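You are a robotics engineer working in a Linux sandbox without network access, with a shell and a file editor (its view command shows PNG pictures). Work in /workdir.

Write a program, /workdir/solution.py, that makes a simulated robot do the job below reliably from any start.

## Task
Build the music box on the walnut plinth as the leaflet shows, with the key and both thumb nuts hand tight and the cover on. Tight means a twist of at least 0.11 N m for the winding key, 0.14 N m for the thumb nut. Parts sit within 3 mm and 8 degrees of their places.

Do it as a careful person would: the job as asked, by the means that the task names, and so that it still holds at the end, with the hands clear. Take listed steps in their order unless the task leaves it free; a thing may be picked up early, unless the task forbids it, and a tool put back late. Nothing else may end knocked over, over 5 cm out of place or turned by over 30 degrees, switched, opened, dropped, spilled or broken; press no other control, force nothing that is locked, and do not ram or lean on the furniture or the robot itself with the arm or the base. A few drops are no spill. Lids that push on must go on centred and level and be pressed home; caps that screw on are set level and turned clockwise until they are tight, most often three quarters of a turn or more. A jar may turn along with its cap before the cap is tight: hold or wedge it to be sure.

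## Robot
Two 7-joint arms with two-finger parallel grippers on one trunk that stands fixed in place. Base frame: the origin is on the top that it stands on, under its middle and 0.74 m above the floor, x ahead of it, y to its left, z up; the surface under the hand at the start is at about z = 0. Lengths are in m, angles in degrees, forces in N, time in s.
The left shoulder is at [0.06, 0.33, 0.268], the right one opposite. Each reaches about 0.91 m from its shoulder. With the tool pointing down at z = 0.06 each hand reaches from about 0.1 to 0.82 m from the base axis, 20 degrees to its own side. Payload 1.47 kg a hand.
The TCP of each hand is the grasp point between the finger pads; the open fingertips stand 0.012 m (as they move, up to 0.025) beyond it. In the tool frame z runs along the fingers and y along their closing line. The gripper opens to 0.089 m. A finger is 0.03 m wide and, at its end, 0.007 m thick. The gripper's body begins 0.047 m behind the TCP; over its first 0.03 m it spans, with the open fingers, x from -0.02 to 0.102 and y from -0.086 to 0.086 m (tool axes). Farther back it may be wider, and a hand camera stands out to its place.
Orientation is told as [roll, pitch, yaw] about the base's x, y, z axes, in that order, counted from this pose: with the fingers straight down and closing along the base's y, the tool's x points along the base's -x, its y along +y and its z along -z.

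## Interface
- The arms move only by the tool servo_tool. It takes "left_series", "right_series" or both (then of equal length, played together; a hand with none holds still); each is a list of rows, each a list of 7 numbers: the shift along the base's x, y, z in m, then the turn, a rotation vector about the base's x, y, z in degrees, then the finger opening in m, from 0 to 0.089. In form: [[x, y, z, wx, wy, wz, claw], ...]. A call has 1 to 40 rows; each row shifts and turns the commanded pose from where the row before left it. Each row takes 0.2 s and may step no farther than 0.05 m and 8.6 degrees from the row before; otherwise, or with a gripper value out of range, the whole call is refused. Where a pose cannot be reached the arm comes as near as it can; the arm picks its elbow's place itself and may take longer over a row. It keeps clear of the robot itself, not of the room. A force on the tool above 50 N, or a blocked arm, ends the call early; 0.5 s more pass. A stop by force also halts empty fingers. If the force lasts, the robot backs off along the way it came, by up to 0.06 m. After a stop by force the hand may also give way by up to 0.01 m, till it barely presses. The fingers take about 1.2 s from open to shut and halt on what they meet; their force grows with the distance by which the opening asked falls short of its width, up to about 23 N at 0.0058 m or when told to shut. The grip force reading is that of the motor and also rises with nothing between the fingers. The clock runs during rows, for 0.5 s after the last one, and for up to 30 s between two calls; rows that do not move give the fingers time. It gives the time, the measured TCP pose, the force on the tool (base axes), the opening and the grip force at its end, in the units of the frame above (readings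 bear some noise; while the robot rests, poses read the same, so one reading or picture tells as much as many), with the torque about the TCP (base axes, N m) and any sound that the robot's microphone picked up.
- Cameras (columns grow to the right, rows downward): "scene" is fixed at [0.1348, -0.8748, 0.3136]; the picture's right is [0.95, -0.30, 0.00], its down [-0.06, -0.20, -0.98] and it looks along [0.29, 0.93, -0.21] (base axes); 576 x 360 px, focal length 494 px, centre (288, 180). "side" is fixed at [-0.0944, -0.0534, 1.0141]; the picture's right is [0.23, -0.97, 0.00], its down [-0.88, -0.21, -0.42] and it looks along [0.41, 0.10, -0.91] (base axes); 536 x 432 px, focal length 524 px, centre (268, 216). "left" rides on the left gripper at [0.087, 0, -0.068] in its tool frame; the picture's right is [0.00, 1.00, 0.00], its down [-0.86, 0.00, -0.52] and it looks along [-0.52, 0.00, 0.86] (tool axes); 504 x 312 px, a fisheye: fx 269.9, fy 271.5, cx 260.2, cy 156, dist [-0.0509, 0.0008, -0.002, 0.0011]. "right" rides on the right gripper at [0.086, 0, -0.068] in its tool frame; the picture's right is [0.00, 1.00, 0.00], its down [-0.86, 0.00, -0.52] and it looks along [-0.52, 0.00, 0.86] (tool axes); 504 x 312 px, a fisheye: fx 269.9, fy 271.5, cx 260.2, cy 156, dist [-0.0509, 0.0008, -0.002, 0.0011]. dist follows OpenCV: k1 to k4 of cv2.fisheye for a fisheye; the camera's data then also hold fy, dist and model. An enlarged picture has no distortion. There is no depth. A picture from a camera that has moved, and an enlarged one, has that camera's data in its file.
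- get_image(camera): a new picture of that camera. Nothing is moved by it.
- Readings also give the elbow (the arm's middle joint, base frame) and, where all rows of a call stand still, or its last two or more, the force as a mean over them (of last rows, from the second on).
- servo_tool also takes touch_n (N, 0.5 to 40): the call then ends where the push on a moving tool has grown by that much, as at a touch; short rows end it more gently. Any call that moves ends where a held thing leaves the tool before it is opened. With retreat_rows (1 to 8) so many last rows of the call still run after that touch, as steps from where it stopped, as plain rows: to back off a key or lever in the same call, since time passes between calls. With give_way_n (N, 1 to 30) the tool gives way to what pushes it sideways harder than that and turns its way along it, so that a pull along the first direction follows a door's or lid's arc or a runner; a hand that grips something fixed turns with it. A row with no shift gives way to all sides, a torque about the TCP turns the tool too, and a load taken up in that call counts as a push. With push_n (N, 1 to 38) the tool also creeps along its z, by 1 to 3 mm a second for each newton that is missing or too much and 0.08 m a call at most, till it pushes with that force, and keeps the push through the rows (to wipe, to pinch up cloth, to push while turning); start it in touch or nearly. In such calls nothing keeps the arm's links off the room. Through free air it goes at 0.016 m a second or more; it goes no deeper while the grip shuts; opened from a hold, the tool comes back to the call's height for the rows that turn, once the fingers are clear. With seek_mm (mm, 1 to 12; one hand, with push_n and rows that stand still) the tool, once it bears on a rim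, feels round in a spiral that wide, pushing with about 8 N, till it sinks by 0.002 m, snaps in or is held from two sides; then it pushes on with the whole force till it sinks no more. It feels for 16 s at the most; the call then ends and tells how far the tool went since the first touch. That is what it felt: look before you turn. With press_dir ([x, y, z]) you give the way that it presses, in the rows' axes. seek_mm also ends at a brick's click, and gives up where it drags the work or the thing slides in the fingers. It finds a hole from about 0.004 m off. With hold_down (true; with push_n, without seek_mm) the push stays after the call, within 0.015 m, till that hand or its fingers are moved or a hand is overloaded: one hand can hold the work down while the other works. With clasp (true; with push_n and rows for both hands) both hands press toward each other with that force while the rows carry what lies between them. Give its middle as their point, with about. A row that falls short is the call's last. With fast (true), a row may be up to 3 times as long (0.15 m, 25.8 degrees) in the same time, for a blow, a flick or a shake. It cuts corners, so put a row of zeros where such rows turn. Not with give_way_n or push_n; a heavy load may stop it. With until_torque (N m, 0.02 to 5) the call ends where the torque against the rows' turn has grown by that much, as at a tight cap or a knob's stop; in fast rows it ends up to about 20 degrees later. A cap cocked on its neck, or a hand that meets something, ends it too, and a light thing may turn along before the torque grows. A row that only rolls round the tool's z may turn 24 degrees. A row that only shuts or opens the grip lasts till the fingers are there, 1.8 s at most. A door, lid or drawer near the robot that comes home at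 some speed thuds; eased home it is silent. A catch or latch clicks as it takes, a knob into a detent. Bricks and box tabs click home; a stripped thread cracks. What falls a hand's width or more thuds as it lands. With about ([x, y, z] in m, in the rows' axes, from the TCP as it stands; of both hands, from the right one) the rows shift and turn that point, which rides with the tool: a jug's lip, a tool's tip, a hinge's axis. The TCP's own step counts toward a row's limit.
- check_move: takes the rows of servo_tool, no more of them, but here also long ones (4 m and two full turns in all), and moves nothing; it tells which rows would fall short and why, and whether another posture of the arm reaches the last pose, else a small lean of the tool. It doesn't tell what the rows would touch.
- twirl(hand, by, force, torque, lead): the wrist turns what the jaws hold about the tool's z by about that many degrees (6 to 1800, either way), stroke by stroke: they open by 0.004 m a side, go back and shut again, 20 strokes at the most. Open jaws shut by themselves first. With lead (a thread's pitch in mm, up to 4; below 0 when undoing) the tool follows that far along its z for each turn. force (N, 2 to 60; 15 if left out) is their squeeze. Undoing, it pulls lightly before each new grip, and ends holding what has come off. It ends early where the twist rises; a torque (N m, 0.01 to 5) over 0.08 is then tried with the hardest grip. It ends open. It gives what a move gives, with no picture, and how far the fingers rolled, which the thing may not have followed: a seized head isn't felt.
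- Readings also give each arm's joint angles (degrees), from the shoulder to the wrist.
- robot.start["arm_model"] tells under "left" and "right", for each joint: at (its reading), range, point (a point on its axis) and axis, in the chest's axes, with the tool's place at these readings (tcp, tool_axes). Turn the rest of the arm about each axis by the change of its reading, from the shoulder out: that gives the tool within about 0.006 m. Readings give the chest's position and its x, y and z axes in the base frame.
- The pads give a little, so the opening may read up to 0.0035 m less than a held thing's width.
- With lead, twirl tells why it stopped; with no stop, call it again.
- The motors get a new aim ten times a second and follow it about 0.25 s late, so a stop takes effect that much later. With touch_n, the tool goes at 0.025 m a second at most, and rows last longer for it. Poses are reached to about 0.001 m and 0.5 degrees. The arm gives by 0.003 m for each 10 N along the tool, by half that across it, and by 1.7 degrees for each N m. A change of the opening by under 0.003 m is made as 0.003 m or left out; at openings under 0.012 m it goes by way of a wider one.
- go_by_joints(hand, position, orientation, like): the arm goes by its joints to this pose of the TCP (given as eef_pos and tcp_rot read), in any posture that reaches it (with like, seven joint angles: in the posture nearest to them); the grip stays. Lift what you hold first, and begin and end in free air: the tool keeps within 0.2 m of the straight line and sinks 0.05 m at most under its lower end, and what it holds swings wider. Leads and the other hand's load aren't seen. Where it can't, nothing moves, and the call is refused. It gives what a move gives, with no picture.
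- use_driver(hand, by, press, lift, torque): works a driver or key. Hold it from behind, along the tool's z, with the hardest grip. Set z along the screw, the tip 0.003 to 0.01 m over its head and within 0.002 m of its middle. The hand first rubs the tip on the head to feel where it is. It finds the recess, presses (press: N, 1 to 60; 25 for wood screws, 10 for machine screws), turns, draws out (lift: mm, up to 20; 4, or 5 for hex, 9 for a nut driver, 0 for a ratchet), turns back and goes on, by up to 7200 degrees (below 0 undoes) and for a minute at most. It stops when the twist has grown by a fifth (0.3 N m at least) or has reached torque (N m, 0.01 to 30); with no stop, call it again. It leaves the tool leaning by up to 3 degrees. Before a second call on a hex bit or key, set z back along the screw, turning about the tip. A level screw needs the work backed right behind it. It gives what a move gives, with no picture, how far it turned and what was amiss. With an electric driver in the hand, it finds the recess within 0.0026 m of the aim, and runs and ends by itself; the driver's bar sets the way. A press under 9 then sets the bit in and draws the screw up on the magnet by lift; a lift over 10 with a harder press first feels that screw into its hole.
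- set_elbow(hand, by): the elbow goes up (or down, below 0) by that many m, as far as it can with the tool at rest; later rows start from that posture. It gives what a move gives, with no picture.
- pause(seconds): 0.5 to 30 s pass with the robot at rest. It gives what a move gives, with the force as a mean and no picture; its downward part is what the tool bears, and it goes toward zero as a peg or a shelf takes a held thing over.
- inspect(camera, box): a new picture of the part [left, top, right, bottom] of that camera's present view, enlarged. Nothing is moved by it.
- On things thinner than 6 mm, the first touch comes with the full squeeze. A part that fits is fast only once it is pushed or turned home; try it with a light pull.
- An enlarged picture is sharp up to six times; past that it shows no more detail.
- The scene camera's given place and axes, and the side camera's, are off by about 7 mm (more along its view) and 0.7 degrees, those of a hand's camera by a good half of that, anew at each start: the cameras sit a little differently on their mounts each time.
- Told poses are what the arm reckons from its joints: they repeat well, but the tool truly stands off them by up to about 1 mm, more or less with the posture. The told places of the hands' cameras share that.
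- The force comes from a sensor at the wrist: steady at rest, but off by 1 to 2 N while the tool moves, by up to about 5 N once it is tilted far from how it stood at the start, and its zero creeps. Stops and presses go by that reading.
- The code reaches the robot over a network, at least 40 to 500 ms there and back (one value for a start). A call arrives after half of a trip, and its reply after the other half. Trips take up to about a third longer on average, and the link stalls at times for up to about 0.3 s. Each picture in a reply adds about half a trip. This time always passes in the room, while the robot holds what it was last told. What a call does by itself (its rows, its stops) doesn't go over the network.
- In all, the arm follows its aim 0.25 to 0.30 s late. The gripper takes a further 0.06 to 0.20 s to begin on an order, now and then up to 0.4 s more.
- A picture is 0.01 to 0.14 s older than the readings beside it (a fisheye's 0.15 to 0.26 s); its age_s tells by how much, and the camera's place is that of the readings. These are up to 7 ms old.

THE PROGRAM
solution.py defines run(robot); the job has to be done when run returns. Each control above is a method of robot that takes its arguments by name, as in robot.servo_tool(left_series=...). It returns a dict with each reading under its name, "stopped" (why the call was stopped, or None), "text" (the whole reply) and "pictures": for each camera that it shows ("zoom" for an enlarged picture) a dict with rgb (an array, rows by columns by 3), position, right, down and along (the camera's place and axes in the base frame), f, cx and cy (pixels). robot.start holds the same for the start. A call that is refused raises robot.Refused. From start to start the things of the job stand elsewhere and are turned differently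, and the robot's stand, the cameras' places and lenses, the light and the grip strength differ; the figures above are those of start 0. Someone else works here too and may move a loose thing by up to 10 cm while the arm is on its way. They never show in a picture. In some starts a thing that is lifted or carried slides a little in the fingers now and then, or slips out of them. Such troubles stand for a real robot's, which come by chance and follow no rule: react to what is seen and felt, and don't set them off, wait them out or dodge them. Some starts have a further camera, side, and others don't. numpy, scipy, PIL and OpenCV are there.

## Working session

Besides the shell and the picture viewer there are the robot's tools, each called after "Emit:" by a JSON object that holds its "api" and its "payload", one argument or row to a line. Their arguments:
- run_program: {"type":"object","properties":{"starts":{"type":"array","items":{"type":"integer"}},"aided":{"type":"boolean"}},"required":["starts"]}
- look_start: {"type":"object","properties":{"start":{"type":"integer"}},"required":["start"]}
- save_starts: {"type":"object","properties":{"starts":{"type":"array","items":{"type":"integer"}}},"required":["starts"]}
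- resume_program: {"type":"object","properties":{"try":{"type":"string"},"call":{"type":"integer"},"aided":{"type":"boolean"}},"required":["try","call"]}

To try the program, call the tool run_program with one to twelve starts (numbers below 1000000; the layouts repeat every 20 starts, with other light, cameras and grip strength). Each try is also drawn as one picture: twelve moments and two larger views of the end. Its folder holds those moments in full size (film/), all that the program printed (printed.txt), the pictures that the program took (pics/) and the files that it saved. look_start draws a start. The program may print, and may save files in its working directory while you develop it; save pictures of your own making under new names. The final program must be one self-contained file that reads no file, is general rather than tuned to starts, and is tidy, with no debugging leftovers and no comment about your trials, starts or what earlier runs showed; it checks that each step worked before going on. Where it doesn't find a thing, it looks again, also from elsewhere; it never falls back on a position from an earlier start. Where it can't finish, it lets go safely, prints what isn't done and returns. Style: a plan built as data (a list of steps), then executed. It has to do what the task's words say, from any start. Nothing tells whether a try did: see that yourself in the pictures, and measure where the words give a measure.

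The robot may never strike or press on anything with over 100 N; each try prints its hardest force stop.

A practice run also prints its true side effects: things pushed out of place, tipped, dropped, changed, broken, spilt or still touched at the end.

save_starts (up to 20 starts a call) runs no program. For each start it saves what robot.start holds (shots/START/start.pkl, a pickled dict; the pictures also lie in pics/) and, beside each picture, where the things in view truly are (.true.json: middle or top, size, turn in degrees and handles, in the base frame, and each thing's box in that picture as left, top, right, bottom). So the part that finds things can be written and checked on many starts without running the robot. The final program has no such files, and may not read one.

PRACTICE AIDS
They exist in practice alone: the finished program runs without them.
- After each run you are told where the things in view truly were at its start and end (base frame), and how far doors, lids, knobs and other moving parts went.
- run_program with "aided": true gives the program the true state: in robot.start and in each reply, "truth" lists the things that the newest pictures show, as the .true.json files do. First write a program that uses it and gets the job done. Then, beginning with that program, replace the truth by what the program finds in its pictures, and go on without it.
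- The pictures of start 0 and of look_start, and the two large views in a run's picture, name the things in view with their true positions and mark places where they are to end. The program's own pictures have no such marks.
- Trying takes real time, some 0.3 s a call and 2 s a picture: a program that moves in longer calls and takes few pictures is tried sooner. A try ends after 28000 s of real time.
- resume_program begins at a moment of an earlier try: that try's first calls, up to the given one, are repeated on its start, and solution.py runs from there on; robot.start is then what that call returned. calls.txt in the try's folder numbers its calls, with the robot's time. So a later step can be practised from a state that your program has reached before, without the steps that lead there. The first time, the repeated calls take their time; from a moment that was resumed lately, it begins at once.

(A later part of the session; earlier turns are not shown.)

```bash
cd /workdir; ls; wc -l src/*.py dev/*.py; cat src/a_base.py src/b_shape.py
```

```text
build.sh
dev
montage.py
pics
runs
shots
solution.py
src
start0
    72 src/a_base.py
   158 src/b_shape.py
   171 src/c_parts.py
   157 src/d_fit.py
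   130 src/e_find.py
    99 src/f_arm.py
   213 src/g_hand.py
    90 src/h_look.py
   292 src/i_work.py
     8 dev/b1.py
    22 dev/b10.py
    14 dev/b2.py
    11 dev/b3.py
    20 dev/b4.py
    14 dev/b5.py
    12 dev/b6.py
    23 dev/b7.py
    25 dev/b8.py
     9 dev/b9.py
     7 dev/c1.py
    11 dev/c2.py
     9 dev/c3.py
    10 dev/c4.py
     5 dev/c5.py
    24 dev/c6.py
    25 dev/c7.py
    16 dev/c8.py
    12 dev/d1.py
    22 dev/d2.py
    50 dev/dbg.py
    28 dev/e1.py
    32 dev/e2.py
     7 dev/e3.py
    23 dev/e4.py
    52 dev/e5.py
     9 dev/e6.py
    13 dev/e7.py
    62 dev/models0.py
    10 dev/offline.py
     5 dev/r1.py
    25 dev/r2.py
    24 dev/r3.py
    19 dev/r4.py
    30 dev/sv.py
    78 dev/tools.py
    45 dev/xj.py
    99 dev/xlib.py
  2292 total
import functools
import itertools
from dataclasses import dataclass

import cv2
import numpy as np
from scipy import ndimage
from scipy.spatial.transform import Rotation

MM = 0.001
X, Y, Z = np.eye(3)


class Trouble(Exception):
    """A step did not work out."""


class NoWay(Trouble):
    """An arm cannot get where it should; it has not touched anything."""


# ---------------------------------------------------------------------------
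# Poses: 4 x 4 matrices, lengths in m, angles in degrees
# ---------------------------------------------------------------------------

def pose(rotation=None, position=(0, 0, 0)):
    T = np.eye(4)
    if rotation is not None:
        T[:3, :3] = rotation
    T[:3, 3] = position
    return T


def shift(v):
    return pose(None, v)


def turn(rotvec, about=(0, 0, 0)):
    R = Rotation.from_rotvec(np.asarray(rotvec, float), degrees=True).as_matrix()
    return pose(R, about - R @ about)


def inverse(T):
    return pose(T[:3, :3].T, -T[:3, :3].T @ T[:3, 3])


def apply(T, points):
    return np.asarray(points) @ T[:3, :3].T + T[:3, 3]


def unit(v):
    return v / np.maximum(np.linalg.norm(v, axis=-1, keepdims=True), 1e-12)


def turn_between(A, B):
    """Rotation vector, in the base's axes, that takes the axes of A to those of B."""
    return Rotation.from_matrix(B[:3, :3] @ A[:3, :3].T).as_rotvec(degrees=True)


def angle(u, v):
    return float(np.degrees(np.arccos(np.clip(unit(u) @ unit(v), -1, 1))))


def align(u, v, about=(0, 0, 0)):
    """The smallest turn that takes direction u to direction v."""
    axis = np.cross(u, v)
    if np.linalg.norm(axis) < 1e-9:
        axis = np.cross(u, (0.6, 0.8, 0.1))
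    return turn(unit(axis) * angle(u, v), about)


DOWN = pose(np.diag([-1.0, 1.0, -1.0]))


# ---------------------------------------------------------------------------
# Shapes: unions of convex solids, given in mm
# ---------------------------------------------------------------------------

class Solid:
    """A convex solid lofted through rings of corners. Round ones show no edges along their side."""

    def __init__(self, rings, stuff, round_sides=False):
        self.rings, self.stuff, self.round_sides = np.array(rings, float) * MM, stuff, round_sides
        rings, after = self.rings, np.roll(self.rings, -1, 1)
        middle = rings.mean((0, 1))
        sides = unit(np.cross(after[1:] - rings[:-1], rings[1:] - after[:-1]))
        sides *= np.sign(((rings[1:] + rings[:-1] - 2 * middle) * sides).sum(-1, keepdims=True))
        cap = unit(np.cross(rings[0], after[0]).sum(0))
        cap *= np.sign(cap @ (rings[-1].mean(0) - middle))
        ends = np.broadcast_to(cap, (1,) + sides.shape[1:])
        self.faces = np.concatenate([-ends, sides, ends])
        self.normals = np.vstack([-cap, cap, sides.reshape(-1, 3)])
        self.offsets = (self.normals * np.vstack([rings[0, 0], rings[-1, 0], rings[1:].reshape(-1, 3)])).sum(1)

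    def edges(self):
        """Start, end, the normals of the two faces that meet there, and whether it is a crease."""
        rings, sides = self.rings, self.faces[1:-1]
        hoops = (rings, np.roll(rings, -1, 1), self.faces[:-1], self.faces[1:])
        seams = (rings[:-1], rings[1:], np.roll(sides, 1, 1), sides)
        a, b, n1, n2 = (np.vstack([h.reshape(-1, 3), s.reshape(-1, 3)]) for h, s in zip(hoops, seams))
        crease = (n1 * n2).sum(1) < 0.85
        crease[rings.size // 3:] &= not self.round_sides
        return a, b, n1, n2, crease


def circle(radius, z, at=(0, 0), corners=32):
    a = np.linspace(0, 2 * np.pi, corners, endpoint=False)
    return np.column_stack([at[0] + radius * np.cos(a), at[1] + radius * np.sin(a), np.full(corners, z)])


def lathe(profile, stuff, at=(0, 0), axes=(0, 1, 2)):
    """A turned solid from (radius, height) pairs; axes puts its own x, y, z in another order."""
    return Solid([circle(r, z, at)[:, axes] for r, z in profile], stuff, True)


def prism(outline, span, stuff, axes=(0, 1, 2), round_sides=False):
    return Solid([np.array([(u, v, w) for u, v in outline])[:, axes] for w in span], stuff, round_sides)


def block(xs, ys, zs, stuff):
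    return prism([(xs[0], ys[0]), (xs[1], ys[0]), (xs[1], ys[1]), (xs[0], ys[1])], zs, stuff)


def oblong(x, y, radius, z):
    """A ring of corners round a rectangle of these half sizes, with rounded corners."""
    return [(sx * (x - radius) + radius * np.cos(a), sy * (y - radius) + radius * np.sin(a), z)
            for k, (sx, sy) in enumerate(((1, 1), (-1, 1), (-1, -1), (1, -1)))
            for a in np.radians(90 * k + np.array([0, 30, 60, 90]))]


def pillow(x, y, zs, radius, stuff):
    """A block with all its edges rounded."""
    a = np.radians([5, 35, 62, 90])
    steps = list(zip(radius * (1 - np.sin(a)), radius * (1 - np.cos(a))))
    levels = [(inset, zs[0] + rise) for inset, rise in steps] + [(inset, zs[1] - rise) for inset, rise in steps[::-1]]
    return Solid([oblong(x - inset, y - inset, radius - inset, z) for inset, z in levels], stuff, True)


def hole(radius, z, at=(0, 0), facing=1):
    """The rim of a hole in a face that looks up (1) or down (-1)."""
    return circle(radius, z, at, 24) * MM, facing * Z


class Hull:
    """The faces of several convex solids."""

    def __init__(self, solids):
        self.normals = np.vstack([s.normals for s in solids])
        self.offsets = np.concatenate([s.offsets for s in solids])
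        self.firsts = np.cumsum([0] + [len(s.offsets) for s in solids[:-1]])

    def distance(self, points):
        """About how far the points are from the solids; below 0 inside them."""
        return np.maximum.reduceat(points @ self.normals.T - self.offsets, self.firsts, axis=1).min(1)

    def hides(self, points, eye, grown=-0.2 * MM):
        """Whether a solid lies between each point and the eye."""
        near = (points @ self.normals.T - (self.offsets + grown)).astype(np.float32)
        far = (eye @ self.normals.T - (self.offsets + grown)).astype(np.float32)
        with np.errstate(divide='ignore', invalid='ignore'):
            t = near / (near - far)
        enter = np.maximum.reduceat(np.where(near > 0, np.where(far > 0, 2, t), 0), self.firsts, axis=1)
        leave = np.minimum.reduceat(np.where(far > 0, t, 1), self.firsts, axis=1)
        return (enter < leave).any(1)


class Shape:
    """Solids and rims, with points strewn along their edges."""

    def __init__(self, solids, rims=(), spacing=1.0):
        self.solids, self.rims = solids, rims
        self.hull, self.opaque = Hull(solids), Hull([s for s in solids if s.stuff != 'clear'])
        self.corners = np.vstack([s.rings.reshape(-1, 3) for s in solids])
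        self.middle = (self.corners.min(0) + self.corners.max(0)) / 2
        self.radius = np.linalg.norm(self.corners - self.middle, axis=1).max()
        a, b, n1, n2, crease = self.edges()
        length = np.linalg.norm(b - a, axis=1)
        counts = np.maximum(1, np.round(length / (spacing * MM))).astype(int)
        self.edge_of = k = np.repeat(np.arange(len(a)), counts)
        self.share = np.concatenate([(np.arange(n) + 0.5) / n for n in counts])
        self.points = a[k] + (b - a)[k] * self.share[:, None]
        self.tangents, self.n1, self.n2, self.crease = unit(b - a)[k], n1[k], n2[k], crease[k]
        self.weights = np.minimum(1, (length / counts)[k] / (spacing * MM))
        behind, before, beside = (self.hull.distance(self.points + 0.1 * MM * d) < 0
                                  for d in (self.n1 - self.n2, self.n2 - self.n1, self.n1 + self.n2))
        self.seam = (behind | before) & ~beside & ((self.n1 * self.n2).sum(1) < 0.3)
        frame = np.vstack([self.corners, self.points])
        self.frame = frame[np.unique(np.round(frame / (2 * MM)), axis=0, return_index=True)[1]]

    def inner_points(self):
        """Points strewn through the solids of each stuff, and the solids of other stuff that may hide them."""
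        random, strewn = np.random.default_rng(0), {}
        solids = [s for s in self.solids if s.stuff != 'clear']
        sizes = np.array([np.prod(np.sort(np.ptp(s.rings, axis=(0, 1)))[1:]) for s in solids])
        for s, size in zip(solids, sizes):
            points = random.uniform(s.rings.min((0, 1)), s.rings.max((0, 1)), (1000, 3))
            points = points[Hull([s]).distance(points) < -0.08 * np.ptp(s.rings, axis=(0, 1)).min()]
            strewn.setdefault(s.stuff, []).extend(points[:int(np.ceil(60 * size / sizes.sum()))])
        return [(stuff, np.array(points), [s for s in solids if s.stuff != stuff]) for stuff, points in strewn.items()]

    def bodies(self, eye):
        """Each stuff with its inner points that no other stuff hides from an eye."""
        for stuff, points, others in self.inner_points:
            yield stuff, points[~Hull(others).hides(points, eye)] if others else points

    def edges(self):
        parts = [s.edges() for s in self.solids]
        for rim, normals in self.rims:
            normals = np.broadcast_to(normals, rim.shape)
            parts.append((rim, np.roll(rim, -1, 0), normals, normals, np.ones(len(rim), bool)))
        return (np.concatenate(c) for c in zip(*parts))

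    def visible(self, eye):
        """Indices of the edge points that an eye at this place sees as creases or as the outline."""
        rays = eye - self.points
        a, b = (rays * self.n1).sum(1) > 0, (rays * self.n2).sum(1) > 0
        seen = np.flatnonzero(np.where(self.crease, a | b, a != b) & ~self.seam)
        return seen[~self.opaque.hides(self.points[seen], eye)]


def gap(a, A, b, B, far=0.03):
    """The room between two shapes at these poses, up to far; below 0 where they cut into each other."""
    room = far
    for one, other, T in ((a, b, inverse(B) @ A), (b, a, inverse(A) @ B)):
        points = apply(T, one.frame)
        points = points[((points > other.corners.min(0) - room) & (points < other.corners.max(0) + room)).all(1)]
        if len(points):
            room = min(room, other.hull.distance(points).min())
    return room
```

```bash
cd /workdir; cat src/c_parts.py src/d_fit.py
```

```text
# ---------------------------------------------------------------------------
# The parts of the music box and what stands round them (mm)
# ---------------------------------------------------------------------------

STUDS = ((-14, -21), (36, -21))
ARBOR = (-54, 8)
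ALONG_X, ALONG_Y = (2, 0, 1), (0, 2, 1)


def peg(radius, zs, at):
    return lathe([(radius, zs[0]), (radius, zs[1] - 1), (radius - 1, zs[1])], 'steel', at)


def fork(x, y, foot, slot, stuff):
    prongs = [[(y + s * u, slot + v) for u, v in ((3, 0), (8, 0), (8, 10), (5.6, 10), (3, 6))] for s in (1, -1)]
    return [block((x - 2, x + 2), (y - 8, y + 8), (foot, slot), stuff)] + [
        prism(prong, (x - 2, x + 2), stuff, ALONG_X) for prong in prongs]


def rectangle(x, y, z):
    return [(x, y, z), (-x, y, z), (-x, -y, z), (x, -y, z)]


def plinth_shape():
    platform = Solid([rectangle(81, 41, 18), rectangle(81, 41, 22), rectangle(79, 39, 24)], 'walnut')
    return Shape([pillow(95, 55, (3, 18), 3, 'walnut'), platform] + [peg(3, (24, 60), at) for at in STUDS], spacing=1.5)


def bedplate_shape():
    solids = [block((-75, 75), (-29, 29), (0, 6), 'brass'), block((-23.9, 45.9), (-27.9, -14.1), (6, 10.8), 'brass'),
              peg(3, (6, 30), ARBOR), peg(2, (6, 14), (66, 1)), peg(2, (6, 14), (66, 15))]
    solids += fork(-30, 12, 6, 19, 'brass') + fork(52, 12, 6, 19, 'brass')
    return Shape(solids, [hole(3.4, 10.8, at) for at in STUDS] + [hole(3.4, 0, at, -1) for at in STUDS], 1.2)


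def barrel_shape():
    return Shape([lathe([(17, 0), (17, 3)], 'brass'), lathe([(16.55, 3), (16.55, 16)], 'steel')],
                 [hole(4.15, 16), hole(4.15, 0, facing=-1)], 0.7)


def key_shape():
    wing = np.array([(0, 10.05), (5.3, 10.05), (15, 12.7), (16.6, 14.6), (16.6, 19.6), (15.6, 21.7), (13.2, 22.7), (0, 19.6)])
    return Shape([lathe([(6, 0), (6, 10)], 'brass')] + [
        prism(wing * (s, 1), (-2.4, 2.4), 'brass', ALONG_Y, True) for s in (1, -1)], [hole(3.9, 0, facing=-1)], 0.5)


def cylinder_shape():
    pieces = [([(10.8, -32), (10.8, 34.6)], 'brass'), ([(12.3, -35), (12.3, -32)], 'steel'),
              ([(4, -38), (4, 38)], 'brass'), ([(2, -44), (2.5, -43.5), (2.5, 43.5), (2, 44)], 'steel')]
    return Shape([lathe(profile, stuff, axes=ALONG_X) for profile, stuff in pieces], spacing=0.8)


def governor_shape():
    return Shape([block((-6.9, 6.9), (-12.9, 12.9), zs, 'blue') for zs in ((0, 9.85), (10.15, 19.6))] + [
        lathe([(1.5, 19.6), (1.5, 34)], 'steel'), block((-1, 1), (-10.9, 10.9), (24, 32.6), 'brass')], spacing=0.7)


def comb_shape():
    return Shape([block((-34.82, 34.82), (-6.8, 6.8), (0, 10), 'steel'), block((-29.9, 32.9), (6.8, 20.7), (8.5, 10), 'steel')],
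                 [hole(3.55, z, (x, 0), facing) for x in (-25, 25) for z, facing in ((10, 1), (0, -1))])


def nut_shape():
    return Shape([lathe([(6.5, 0), (6.5, 8)], 'brass'), lathe([(11.05, 8), (11.05, 18)], 'brass')],
                 [hole(3.25, 18), hole(3.5, 0, facing=-1)], 0.5)


def cover_shape():
    shell = Solid([oblong(85, 45, 4, 0), oblong(85, 45, 4, 59), oblong(84.2, 44.2, 3.5, 61), oblong(82, 42, 2, 62)], 'clear', True)
    knob = [lathe([(4.8, 62), (4.8, 67)], 'brass'), lathe([(8.9, 67), (8.9, 75), (7, 77)], 'brass')]
    inner_rim = np.array(rectangle(82.5, 42.5, 0)) * MM, np.array([-Y, X, Y, -X])
    return Shape([shell] + knob, [inner_rim])


def movement_board_shape():
    rails = [block((x - 4, x + 4), (23, 73), (8, 17), 'board') for x in (-54.5, 54.5)]
    return Shape([block((-100, 100), (-95, 95), (0, 8), 'board'), lathe([(11, 8), (11, 12)], 'board', (66, -48))] + rails,
                 [hole(7, 12, (66, -48))], 2)


def cover_board_shape():
    solids = [block((-110, 110), (-115, 115), (0, 8), 'board'), block((26, 90), (-35, -21), (8, 16), 'board')]
    return Shape(solids + fork(-86, -22, 8, 21, 'board') + fork(-4, -22, 8, 21, 'board'), spacing=2)


def leaflet_shape():
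    return Shape([prism([(-96, 0), (96, 0), (90, 265)], (-210, 210), 'paper', ALONG_X)], spacing=6)


def turns(axis, count):
    return [turn(axis * 360 * k / count) for k in range(count)]


def lying(rotvec, height):
    return shift(Z * height * MM) @ turn(rotvec)


@dataclass(frozen=True)
class Grip:
    """The fingers close along 'across' on the point 'at', their tips reaching 'depth' past it (mm)."""
    at: tuple
    across: tuple
    width: float
    depth: float


@dataclass(eq=False)
class Kind:
    """A shape, how it is gripped, the turns that leave it the same, and the ways it can lie on a flat."""
    shape: Shape
    grips: tuple = ()
    axis: np.ndarray = None
    folds: int = 1
    rests: tuple = (np.eye(4),)
    floors: tuple = (0, 8, 15)

    @property
    def twins(self):
        return turns(Z if self.axis is None else self.axis, self.folds)


ROUND = 24
PLINTH = Kind(plinth_shape(), floors=(0,))
BEDPLATE = Kind(bedplate_shape(), (Grip((2, 0, 3), (0, 1, 0), 58, 2.3),))
BARREL = Kind(barrel_shape(), (Grip((0, 0, 10), (0, 1, 0), 33, 6),), Z, ROUND)
KEY = Kind(key_shape(), (Grip((0, 0, 17), (0, 1, 0), 5, 5), Grip((0, 0, 15), (1, 0, 0), 34, 4), Grip((0, 0, 5), (1, 0, 0), 12, 5)),
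           Z, 2, (lying(X * 105, 8.4), np.eye(4)))
CYLINDER = Kind(cylinder_shape(), (Grip((0, 0, 0), (0, 1, 0), 22, 8),), X, ROUND, (lying(X * 0, 11),))
GOVERNOR = Kind(governor_shape(), (Grip((0, 0, 13), (0, 1, 0), 26, 7),), Z, 2, (np.eye(4), lying(Y * 90, 7)))
COMB = Kind(comb_shape(), (Grip((0, 0, 5.5), (1, 0, 0), 70, 4.5),))
NUT = Kind(nut_shape(), (Grip((0, 0, 14), (0, 1, 0), 22, 6),), Z, ROUND)
COVER = Kind(cover_shape(), tuple(Grip((0, 0, 72), across, 18, 7.5) for across in ((0, 1, 0), (1, 0, 0))), Z, 2)
MOVEMENT_BOARD = Kind(movement_board_shape(), floors=(0,))
COVER_BOARD = Kind(cover_board_shape(), floors=(0,))
LEAFLET = Kind(leaflet_shape(), floors=(0,))


def fingertip(opening):
    """How far the fingertips stand beyond the TCP at this opening (both in mm)."""
    return np.interp(opening, (0, 14, 22, 33, 45, 58, 70, 89), (24.4, 25, 25, 24.6, 23.7, 21.4, 18.9, 12))


@functools.lru_cache(None)
def gripper_shape(opening):
    """The gripper in the tool frame at an opening in whole mm. Its camera does not hide things from itself."""
    pad, tip = opening / 2, fingertip(opening)
    out, back = (np.interp(opening, (0, 20, 58, 89), v) for v in ((50, 58, 74, 86), (-46, -48, -56, -66)))
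    solids = [Solid([rectangle(20, 48, -47), rectangle(37, 50, -140), rectangle(40, 40, -190)], 'robot'),
              block((-56, -30), (-18, 18), (-115, -75), 'robot'),
              prism([(96, -62), (109, -85), (85, -101), (35, -130), (35, -118), (71, -76)], (-14, 14), 'clear', ALONG_Y)]
    for s in (1, -1):
        link = [(pad, tip - 40), (pad + 17, tip - 42), (out, back), (out, back - 12), (45, -92), (0.75 * pad, -50)]
        solids += [block((-15.3, 15.3), (s * pad, s * (pad + 7)), (tip - 40, tip), 'robot'),
                   block((-14, 14), (s * (pad + 7), s * (pad + 13)), (tip - 42, tip - 15), 'robot'),
                   prism(cv2.convexHull(np.float32(link))[:, 0] * (s, 1), (-16, 16), 'robot', ALONG_X)]
    return Shape(solids, spacing=2.5)


def open_fingers_shape():
    """The outline of the wide open fingers in the tool frame: pads, plates and ribs."""
    layers = ((14.4, -25.6, 10.9, 44.4, 47.5), (15, -28.6, 12.35, 47.5, 52.1), (7, -28.6, -1.9, 52.1, 59.1))
    shape = Shape([prism([(x, z + (back + tip) / 2) for x, z, _ in oblong(half, (tip - back) / 2, 2, 0)],
                         (s * inner, s * outer), 'robot', ALONG_Y) for half, back, tip, inner, outer in layers for s in (1, -1)],
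                  spacing=0.7)
    shape.crease[:] = False
    return shape


OPEN_FINGERS = open_fingers_shape()


# ---------------------------------------------------------------------------
# Pictures, and fitting shapes to their edges
# ---------------------------------------------------------------------------

class View:
    """An undistorted picture, the camera's pose, and the things (shape, pose) that block its sight."""

    def __init__(self, picture, camera, blockers=()):
        self.rgb, self.f = picture['rgb'], picture['f']
        self.centre = np.array([picture['cx'], picture['cy']]) - 0.5
        self.size = np.array(self.rgb.shape[1::-1])
        self.camera, self.blockers = camera, list(blockers)
        r, g, b = cv2.split(np.log(self.rgb.astype(np.float32) + 12))
        self.tones = cv2.merge([0.3 * r + 0.55 * g + 0.15 * b, 1.6 * (r - g), 1.1 * (g - b)])
        self.blurred = {}

    @property
    def eye(self):
        return self.camera[:3, 3]

    def project(self, points):
        c = (points - self.eye) @ self.camera[:3, :3]
        depth = np.maximum(c[..., 2], 1e-3)
        return self.centre + self.f * c[..., :2] / depth[..., None], depth

    def rays(self, uv):
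        c = (np.asarray(uv, float) - self.centre) / self.f
        return np.concatenate([c, np.ones_like(c[..., :1])], -1) @ self.camera[:3, :3].T

    def on_level(self, uv, z):
        rays = self.rays(uv)
        return self.eye + rays * ((z - self.eye[2]) / np.minimum(rays[..., 2:], -1e-3))

    def inside(self, uv, margin=3):
        return ((uv > margin) & (uv < self.size - 1 - margin)).all(-1)

    def unblocked(self, points, others=()):
        free = np.ones(len(points), bool)
        for shape, T in itertools.chain(self.blockers, others):
            if free.any():
                back = inverse(T)
                free[free] = ~shape.opaque.hides(apply(back, points[free]), apply(back, self.eye), 0.3 * MM)
        return free

    def smooth(self, sigma):
        sigma = round(2 * sigma) / 2
        if sigma not in self.blurred:
            self.blurred[sigma] = cv2.GaussianBlur(self.tones, (0, 0), sigma)
        return self.blurred[sigma]


def sample(image, uv):
    return cv2.remap(image, uv.astype(np.float32), None, cv2.INTER_LINEAR, borderMode=cv2.BORDER_REPLICATE)


class Edges:
    """The picture's edges found across each visible edge point of a shape, within reach (m) of it."""

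    def __init__(self, view, shape, T, reach, others=(), most=500):
        index = shape.visible(apply(inverse(T), view.eye))
        index = index[view.inside(view.project(apply(T, shape.points[index]))[0])]
        index = index[::1 + len(index) // most]
        index = index[view.unblocked(apply(T, shape.points[index]), others)]
        points = apply(T, shape.points[index])
        uv, depth = view.project(points)
        along = view.project(points + 1e-4 * shape.tangents[index] @ T[:3, :3].T)[0] - uv
        foreshortened = np.linalg.norm(along, axis=1) * depth / (1e-4 * view.f)
        self.view, self.index, self.points, self.uv = view, index, points, uv
        self.weights = shape.weights[index] * np.minimum(1, foreshortened)
        along = unit(along)
        self.across = along[:, ::-1] * (1, -1)
        self.pixel = depth / view.f
        if not len(index):
            self.offsets = self.strength = np.zeros((0, 1))
            self.gradient, self.step = np.zeros((0, 3)), 1
            return
        c = (uv - view.centre) / view.f
        self.gradient = np.column_stack([self.across, -(self.across * c).sum(1)]) @ view.camera[:3, :3].T
        self.step = step = max(1.0, reach / np.median(self.pixel) / 9)
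        half = int(np.clip(reach / np.median(self.pixel) / step, 4, 9)) + 2
        ticks = np.arange(-half, half + 1) * step
        line = uv[:, None] + ticks[:, None] * self.across[:, None]
        image = view.smooth(max(1.0, 0.7 * step))
        left, mid, right = (sample(image, line + s * step * along[:, None]) for s in (-1.5, 0, 1.5))
        profile = (left + mid + right) / 3
        rise = np.linalg.norm(profile[:, 2:] - profile[:, :-2], axis=-1)
        aslant = np.linalg.norm(right - left, axis=-1)[:, 2:-2] / 1.5
        before, here, after = rise[:, :-2], rise[:, 1:-1], rise[:, 2:]
        peak = (here > before) & (here >= after) & view.inside(line[:, 2:-2], 1)
        nudge = 0.5 * (before - after) / np.minimum(before - 2 * here + after, -1e-9)
        self.offsets = (ticks[2:-2] + step * np.where(peak, nudge, 0)) * self.pixel[:, None]
        self.strength = peak * here ** 2 / (here ** 2 + 0.05 ** 2) * np.exp(-(aslant / (0.45 * here + 1e-6)) ** 2)

    def jacobian(self, about):
        """How the points move across their edges with a shift and a turn (rad) about a point."""
        return np.hstack([self.gradient, np.cross(self.points - about, self.gradient)])

    def match(self, moved, sigma):
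        """The likeliest offset of each edge, once the points have moved so far, and the trust in it."""
        sigma = np.maximum(sigma, 0.6 * self.pixel)[:, None]
        w = self.strength * np.exp(-0.5 * ((self.offsets - moved[:, None]) / sigma) ** 2)
        total = w.sum(1)
        return (w * self.offsets).sum(1) / (total + 1e-9), self.weights * total / (total + 0.25)

    def support(self, sigma):
        sigma = np.maximum(sigma, 0.8 * self.pixel)[:, None]
        return (self.strength * np.exp(-0.5 * (self.offsets / sigma) ** 2)).max(1)


def twist(step, about):
    return shift(step[:3]) @ turn(np.degrees(step[3:]), about)


def stiffness(shifts, turns, axes=np.eye(3)):
    """A prior on a pose from its spreads (mm, degrees) along and about the given axes."""
    spread = np.concatenate([np.broadcast_to(shifts, 3) * MM, np.radians(np.broadcast_to(turns, 3))])
    rotate = np.kron(np.eye(2), axes)
    return rotate @ np.diag(spread ** -2.0) @ rotate.T


EDGE_NOISE = 0.8 * MM


def fit(shape, T, views, reaches=(3, 1.5, 0.7), prior=None, others=(), anchor=None):
    """Moves a shape from pose T onto the edges in the views, looking so many mm to each side in turn."""
    prior = stiffness(10, 15) if prior is None else prior
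    anchor = T if anchor is None else anchor
    for reach in np.array(reaches) * MM:
        about = apply(T, shape.middle)
        found = [Edges(v, shape, T, reach, others) for v in views]
        jacobians = [e.jacobian(about) for e in found]
        drift = offset(anchor, T, shape.middle)
        step = np.zeros(6)
        for sigma in reach * np.array([0.6, 0.5, 0.4, 0.3, 0.25, 0.2, 0.2]):
            H, g = prior.copy(), -prior @ drift
            for e, J in zip(found, jacobians):
                target, trust = e.match(J @ step, sigma)
                trust = trust / EDGE_NOISE ** 2
                H += J.T @ (J * trust[:, None])
                g += J.T @ (target * trust)
            step = np.linalg.solve(H, g)
        T = twist(step, about) @ T
    return T


def edge_score(shape, T, views, sigma=0.3, others=()):
    """The share of the shape's visible edges that the views bear out."""
    found = [Edges(v, shape, T, 3 * sigma * MM, others) for v in views]
    total = sum(e.weights.sum() for e in found)
    return sum(e.support(sigma * MM) @ e.weights for e in found) / (total + 5)


def offset(A, B, point):
    """The shift of a point of a thing, and the thing's turn (rad), from pose A to pose B."""
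    return np.concatenate([apply(B, point) - apply(A, point), np.radians(turn_between(A, B))])
```

```bash
cd /workdir; cat src/e_find.py src/f_arm.py src/h_look.py
```

```text
# ---------------------------------------------------------------------------
# Searching views from above for a kind of thing
# ---------------------------------------------------------------------------

# The range of each stuff's red-over-green and green-over-blue tones.
STUFFS = {'brass': ((-0.2, 1.5), (0.52, 3)), 'steel': ((-0.2, 0.17), (-0.15, 0.16)), 'blue': ((-2, 0), (-2, 0)),
          'walnut': ((0.42, 1.2), (0, 0.27)), 'board': ((0.1, 0.3), (0.26, 0.45)), 'paper': ((0, 0.18), (0.08, 0.22))}
CELL, LAYER, SLANTS = 2 * MM, 4 * MM, 8


def likeness(tones, stuff):
    """How well the tones suit a stuff, from 0 to 1; glare may be any metal."""
    low, high = np.array(STUFFS[stuff], np.float32).T
    beyond = np.maximum(low - tones[..., 1:], tones[..., 1:] - high).max(-1)
    glare = np.clip((tones[..., 0] - 5.35) * 5, 0, 0.7) * (stuff in ('brass', 'steel'))
    return np.maximum(np.clip(1 - beyond / 0.1, 0, 1), glare)


def stuff_score(shape, T, views, others=()):
    """How well the views' colours suit what the shape is made of."""
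    votes = []
    for view in views:
        for stuff, points in shape.bodies(apply(inverse(T), view.eye)):
            points = apply(T, points)
            uv = view.project(points)[0]
            uv = uv[view.inside(uv) & view.unblocked(points, others)]
            if len(uv):
                votes += list(likeness(sample(view.smooth(1), uv[None]), stuff)[0])
    return sum(votes) / (len(votes) + 1)


class Chart:
    """The edges, by their slant, and the colours of some views, carried onto level planes at any height."""

    def __init__(self, views, low, high):
        self.low, self.size = np.array(low, float), np.ceil(np.subtract(high, low) / CELL).astype(int)
        self.views, self.sheets, self.layers = views, [self.sheet(view) for view in views], {}

    @staticmethod
    def sheet(view):
        """A view as if it looked straight down on the table: its corner, and its channels with what is seen last."""
        outline = view.on_level(view.size * np.array([(0, 0), (0, 1), (1, 0), (1, 1)]), 0)[:, :2]
        low, high = np.maximum(outline.min(0), view.eye[:2] - 0.4), np.minimum(outline.max(0), view.eye[:2] + 0.4)
        xs, ys = np.meshgrid(*(np.arange(a, b, CELL / 2) for a, b in zip(low, high)), indexing='ij')
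        ground = np.stack([xs, ys, 0 * xs], -1)
        uv = view.project(ground)[0]
        tones = sample(view.smooth(np.clip(0.6 * MM * view.f / view.eye[2], 1, 4)), uv)
        seen = view.inside(uv[::6, ::6], 4)
        seen[seen] = view.unblocked(ground[::6, ::6][seen])
        seen = np.kron(ndimage.binary_erosion(seen, border_value=1), np.ones((6, 6), np.float32))[:len(xs), :xs.shape[1]]
        gx, gy = np.gradient(tones, axis=(0, 1))
        double = ((gx + 1j * gy) ** 2).sum(-1)
        strength = np.abs(double) / (np.abs(double) + 0.02 ** 2)
        channels = []
        for slant in np.arange(SLANTS) * 2 * np.pi / SLANTS:
            response = np.float32(strength * np.maximum(0, np.cos(np.angle(double) - slant)) ** 2)
            response = cv2.GaussianBlur(response, (0, 0), 1)
            channels.append(1.5 * (response - cv2.blur(response, (21, 21))))
        channels += [likeness(tones, stuff) for stuff in STUFFS] + [1]
        return low, [np.float32(c * seen)[::2, ::2] for c in channels]

    def layer(self, height, channel):
        if (height, channel) not in self.layers:
            total = np.zeros(self.size, np.float32)
            for view, (low, channels) in zip(self.views, self.sheets):
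                scale = view.eye[2] / max(0.03, view.eye[2] - height * LAYER)
                x, y = (view.eye[:2] + scale * (self.low - view.eye[:2]) - low) / CELL
                total += cv2.warpAffine(channels[channel], np.array([(scale, 0, y), (0, scale, x)]), tuple(self.size[::-1]),
                                        flags=cv2.INTER_LINEAR | cv2.WARP_INVERSE_MAP)
            self.layers[height, channel] = total if channel == -1 else np.int16(200 * total / np.maximum(self.layer(height, -1), 0.9))
        return self.layers[height, channel]

    def mean(self, points, channels):
        """For each cell, the mean of what the channels show at the points, were they counted from that cell."""
        total = np.zeros(self.size, np.int16)
        cells = np.round(points / (CELL, CELL, LAYER)).astype(int)
        for (i, j, height), channel in zip(cells.tolist(), channels):
            n, m = self.size - (abs(i), abs(j))
            if n > 0 and m > 0:
                total[max(0, -i):, max(0, -j):][:n, :m] += self.layer(height, channel)[max(0, i):, max(0, j):][:n, :m]
        return total / np.float32(200 * max(1, len(points)))

    def guesses(self, kind, count):
        """The poses at which a kind's outline and colours fit best."""
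        best, which, poses = np.full(self.size, -1, np.float32), np.zeros(self.size, int), []
        for rest in kind.rests:
            points, tangents, body, stuffs = template(kind, rest)
            upright = kind.axis is not None and abs(rest[2, :3] @ kind.axis) > 0.99
            around = int(np.clip(np.pi * kind.shape.radius / CELL, 24, 240))
            for yaw, floor in itertools.product(np.arange(0, 360 / (kind.folds if upright else 1), 360 / around), kind.floors):
                T = shift(Z * floor * MM) @ turn(Z * yaw)
                slants = np.round((np.arctan2(tangents[:, 1], tangents[:, 0]) + np.radians(yaw + 90)) * SLANTS / np.pi).astype(int)
                score = self.mean(apply(T, points), slants % SLANTS) * (0.3 + self.mean(apply(T, body), stuffs))
                which[score > best] = len(poses)
                best = np.maximum(best, score)
                poses.append(T @ rest)
        peaks = np.argwhere(best == ndimage.maximum_filter(best, 5))
        peaks = peaks[np.argsort(-best[tuple(peaks.T)])[:count]]
        self.best = best
        return [shift((*(self.low + CELL * peak), 0)) @ poses[which[tuple(peak)]] for peak in peaks]


def template(kind, rest):
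    """Edge points and their directions, and inner points and their channels, of a resting thing seen from straight above."""
    shape, eye = kind.shape, apply(inverse(rest), 2 * Z)
    index = shape.visible(eye)
    tangents = shape.tangents[index] @ rest[:3, :3].T
    length = np.cumsum(shape.weights[index] * np.linalg.norm(tangents[:, :2], axis=1) ** 2)
    chosen = np.searchsorted(length, np.linspace(0, length[-1], 90, endpoint=False))
    inner = [(point, SLANTS + list(STUFFS).index(stuff)) for stuff, points in shape.bodies(eye) for point in points]
    body, channels = zip(*inner[::1 + len(inner) // 25])
    return apply(rest, shape.points[index[chosen]]), tangents[chosen], apply(rest, body), channels


def merit(shape, T, views, others=()):
    """How well the views bear out a shape at a pose, by edges and by colours."""
    return edge_score(shape, T, views, others=others) * (0.4 + 0.6 * stuff_score(shape, T, views, others))


def find(kind, chart, others, count=8):
    """(merit, pose) of the likeliest places of a kind of thing in the chart's views, the best first."""
    shape, found = kind.shape, []
    for T in chart.guesses(kind, count):
        middle = apply(T, shape.middle)
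        views = [v for v in chart.views if v.inside(v.project(middle)[0], -v.f * shape.radius / v.eye[2])]
        T = fit(shape, T, views, (6, 4, 3, 2, 1.5), stiffness((4, 4, 4), (6, 6, 6)), others)
        found.append((merit(shape, T, views, others), T))
    return sorted(found, key=lambda f: -f[0])


# ---------------------------------------------------------------------------
# Arm kinematics
# ---------------------------------------------------------------------------

# Rows of balls round the links of the upright left arm: link, from, to (from the shoulder), radius.
LINK_BALLS = [
    (0, (0, 0, -0.2), (0, 0, 0), 0.055),
    (1, (0, -0.08, 0), (0, -0.08, 0.12), 0.048),
    (1, (0, -0.03, 0.13), (0, 0, 0.19), 0.048),
    (2, (0.02, 0, 0.24), (0.0525, 0, 0.293), 0.052),
    (3, (0.0525, 0.085, 0.293), (-0.025, 0.085, 0.42), 0.046),
    (3, (-0.025, 0.03, 0.44), (-0.025, 0, 0.53), 0.046),
    (4, (-0.025, 0.05, 0.56), (-0.025, 0.06, 0.6355), 0.042),
    (5, (-0.025, 0, 0.6355), (-0.101, 0, 0.62), 0.046),
    (5, (-0.101, 0, 0.67), (-0.101, 0, 0.72), 0.044),
]
# Balls round the gripper, in the tool frame: middle and radius.
GRIPPER_BALLS = [
    ((0, 0.02, -0.085), 0.042), ((0, -0.02, -0.085), 0.042), ((0, 0, -0.125), 0.048),
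    ((-0.045, 0, -0.1), 0.03), ((0.087, 0, -0.072), 0.021), ((0.062, 0, -0.105), 0.018),
    ((0, 0.066, -0.055), 0.022), ((0, -0.066, -0.055), 0.022),
    ((0, 0.05, -0.01), 0.024), ((0, -0.05, -0.01), 0.024), ((0, 0, 0.005), 0.022),
]


class Chain:
    """One arm's joints as screw axes of its upright posture; works on many postures at once."""

    def __init__(self, model, chest, side):
        self.limits = np.array(model['range'], float)
        self.axes = unit(np.array(model['axis'], float)) @ chest[:3, :3].T
        self.points = apply(chest, model['point'])
        tool = chest @ pose(Rotation.from_matrix(np.array(model['tool_axes']).T).as_matrix(), model['tcp'])
        upright = self.links(-np.array([model['at']], float))[0]
        self.axes = np.einsum('kij,kj->ki', upright[:, :3, :3], self.axes)
        self.points = np.array([apply(T, p) for T, p in zip(upright, self.points)])
        self.tool = upright[6] @ tool
        self.shoulder = self.points[1]
        balls = [(link, self.shoulder + np.multiply(p, (1, side, 1)), r) for link, a, b, r in LINK_BALLS
                 for p in np.linspace(a, b, 1 + int(np.ceil(np.linalg.norm(np.subtract(a, b)) / 0.05)))]
        balls += [(6, apply(self.tool, p), r) for p, r in GRIPPER_BALLS]
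        self.ball_link, self.ball_middle, self.ball_radius = (np.array(c) for c in zip(*balls))

    def links(self, Q):
        steps = np.tile(np.eye(4), (len(Q), 7, 1, 1))
        turns = (np.radians(Q)[..., None] * self.axes).reshape(-1, 3)
        steps[..., :3, :3] = Rotation.from_rotvec(turns).as_matrix().reshape(-1, 7, 3, 3)
        steps[..., :3, 3] = self.points - np.einsum('nkij,kj->nki', steps[..., :3, :3], self.points)
        for k in range(1, 7):
            steps[:, k] = steps[:, k - 1] @ steps[:, k]
        return steps

    def tools(self, Q):
        return self.links(Q)[:, 6] @ self.tool

    def balls(self, Q):
        L = self.links(Q)[:, self.ball_link]
        return np.einsum('nbij,bj->nbi', L[..., :3, :3], self.ball_middle) + L[..., :3, 3]

    def solve(self, target, Q, swivel=None, rounds=40):
        """Postures near Q that reach the target; swivel is the rise of the elbow's axis."""
        Q = np.array(Q, float)
        for _ in range(rounds):
            L = self.links(Q)
            T = L[:, 6] @ self.tool
            axes = np.einsum('nkij,kj->nki', L[..., :3, :3], self.axes)
            points = np.einsum('nkij,kj->nki', L[..., :3, :3], self.points) + L[..., :3, 3]
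            J, error = np.zeros((len(Q), 7, 7)), np.zeros((len(Q), 7))
            J[..., :3] = np.cross(axes, T[:, None, :3, 3] - points)
            J[..., 3:6] = 0.3 * axes
            error[:, :3] = target[..., :3, 3] - T[:, :3, 3]
            error[:, 3:6] = 0.3 * Rotation.from_matrix(target[..., :3, :3] @ T[:, :3, :3].swapaxes(1, 2)).as_rotvec()
            miss = np.linalg.norm(error, axis=1)
            if swivel is not None:
                J[:, :3, 6] = 0.1 * np.cross(axes[:, :3], axes[:, 3:4])[..., 2]
                error[:, 6] = 0.1 * (swivel - axes[:, 3, 2])
            if np.abs(error).max() < 2e-5:
                break
            normal = J @ J.swapaxes(1, 2) + (2e-5 + 0.02 * miss ** 2)[:, None, None] * np.eye(7)
            step = np.degrees(np.linalg.solve(normal, J @ error[..., None])[..., 0])
            Q += step / np.maximum(1, np.abs(step).max(1, keepdims=True) / 30)
        Q[:, 6] = (Q[:, 6] + 180) % 360 - 180
        return Q, (miss < 5e-4) & (self.slack(Q).min(1) > 1)

    def slack(self, Q):
        return np.minimum(Q - self.limits[:, 0], self.limits[:, 1] - Q)

    def postures(self, target):
        """A spread of postures, elbow in to elbow out, that reach the target."""
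        wrist = target[:3, 3] - 0.2 * target[:3, 2] - self.shoulder
        heading = np.degrees(np.arctan2(wrist[1], wrist[0])) * self.axes[0, 2]
        swivel, swing, bend = (c.ravel() for c in np.meshgrid(np.linspace(-0.6, 0.6, 13), (-45, 0, 45), (-25, 25)))
        Q = np.array([(heading + s, b, -s, 130, 0, 50, 0) for s, b in zip(swing, bend)])
        roll = Rotation.from_matrix(target[:3, :3] @ self.tools(Q)[:, :3, :3].swapaxes(1, 2)).as_rotvec(degrees=True)
        Q[:, 6] = -roll[:, 2] * self.axes[6, 2]
        Q, good = self.solve(target, Q, swivel)
        return Q[good]


# ---------------------------------------------------------------------------
# Looking at things
# ---------------------------------------------------------------------------

SURE = 0.4


def view_from_elsewhere(hand, point, radius, earlier=(), leans=(0, 20, -15), distance=None):
    """Takes the hand's camera to a place unlike the earlier views' and looks at a point."""
    distance, options = distance or 0.16 + 0.7 * radius, []
    for yaw, lean in itertools.product(range(0, 360, 30), leans):
        T = turn(Z * yaw) @ turn(Y * lean) @ DOWN
        camera = T @ hand.camera
        T = shift(point - distance * camera[:3, 2] - camera[:3, 3]) @ T
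        alike = sum(max(0, 120 - np.linalg.norm(turn_between(camera, view.camera))) for view in earlier)
        sight = point + np.linspace(0.03, 0.15, 13)[:, None] * -camera[:3, 2]
        hidden = any(shape.hull.distance(apply(inverse(P), sight)).min() < 0 for shape, P in hand.bench.standing()
                     if np.linalg.norm(apply(P, shape.middle) - point) > 0.01)
        options.append((alike / 20 + 3 * hidden + (lean != leans[0]), T))
    for _, T in cheapest(options, lambda T: posture_cost(hand, T), 4):
        try:
            hand.travel(T)
            return hand.look(point, radius)
        except NoWay:
            continue
    raise NoWay(f'the {hand.name} camera cannot get a view')


def posture_cost(hand, T):
    Q, costs = hand.postures(T)
    return (costs + np.abs(Q - hand.joints).max(1) / 200).min() if len(Q) else np.inf


def cheapest(options, extra_cost, count=1, slack=0.0):
    """The best few of (cost, option), once a dear extra cost is added; it is only worked out where it can matter."""
    best = []
    for cost, option in sorted(options, key=lambda o: o[0]):
        if len(best) == count and cost + slack >= best[-1][0]:
            break
        cost += extra_cost(option)
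        if cost < np.inf:
            best = sorted(best + [(cost, option)], key=lambda o: o[0])[:count]
    return best


def calibrate(hand):
    """Finds how the camera truly sits on the hand from where it sees the open fingers."""
    view = hand.look(hand.pose[:3, 3], 0.08)
    view.blockers = []
    seen = fit(OPEN_FINGERS, hand.pose, [view], (10, 7, 5, 3, 2, 1, 0.7, 0.5), stiffness(6, 1))
    if edge_score(OPEN_FINGERS, seen, [view]) < SURE:
        return False
    hand.camera = inverse(seen) @ view.camera
    return True


def study(hand, thing):
    """Measures a thing's pose from two sides."""
    views = []
    for _ in range(2):
        views.append(view_from_elsewhere(hand, thing.middle, thing.shape.radius + 0.02, views))
    others = hand.bench.standing(thing)
    thing.pose = fit(thing.shape, thing.pose, views, (6, 4, 3, 2, 1.5, 1, 0.7), others=others)
    return edge_score(thing.shape, thing.pose, views, others=others) > SURE


def track(hand, thing, view, prior, reaches=(2, 1, 0.7)):
    """Corrects a thing's pose from one more view; what is mounted moves with the plinth."""
    bench = hand.bench
    others = bench.standing(thing) + ([(hand.held.shape, hand.pose @ hand.hold)] if hand.held else [])
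    T = fit(thing.shape, thing.pose, [view], reaches, prior, others)
    if edge_score(thing.shape, T, [view], others=others) < SURE:
        return False
    moved = T @ inverse(thing.pose)
    for t in bench.things.values():
        if t is thing or t.mounted and thing.mounted:
            t.pose = moved @ t.pose
    return True


def check_hold(hand, view):
    """Measures how the held thing sits in the fingers."""
    thing, tool = hand.held, hand.pose
    T = fit(thing.shape, tool @ hand.hold, [view], (3, 2, 1, 0.7), stiffness((1, 0.15, 1.5), (0.3, 4, 0.3), tool[:3, :3]))
    if edge_score(thing.shape, T, [view]) < SURE:
        return False
    hand.hold = inverse(tool) @ T
    return True
```

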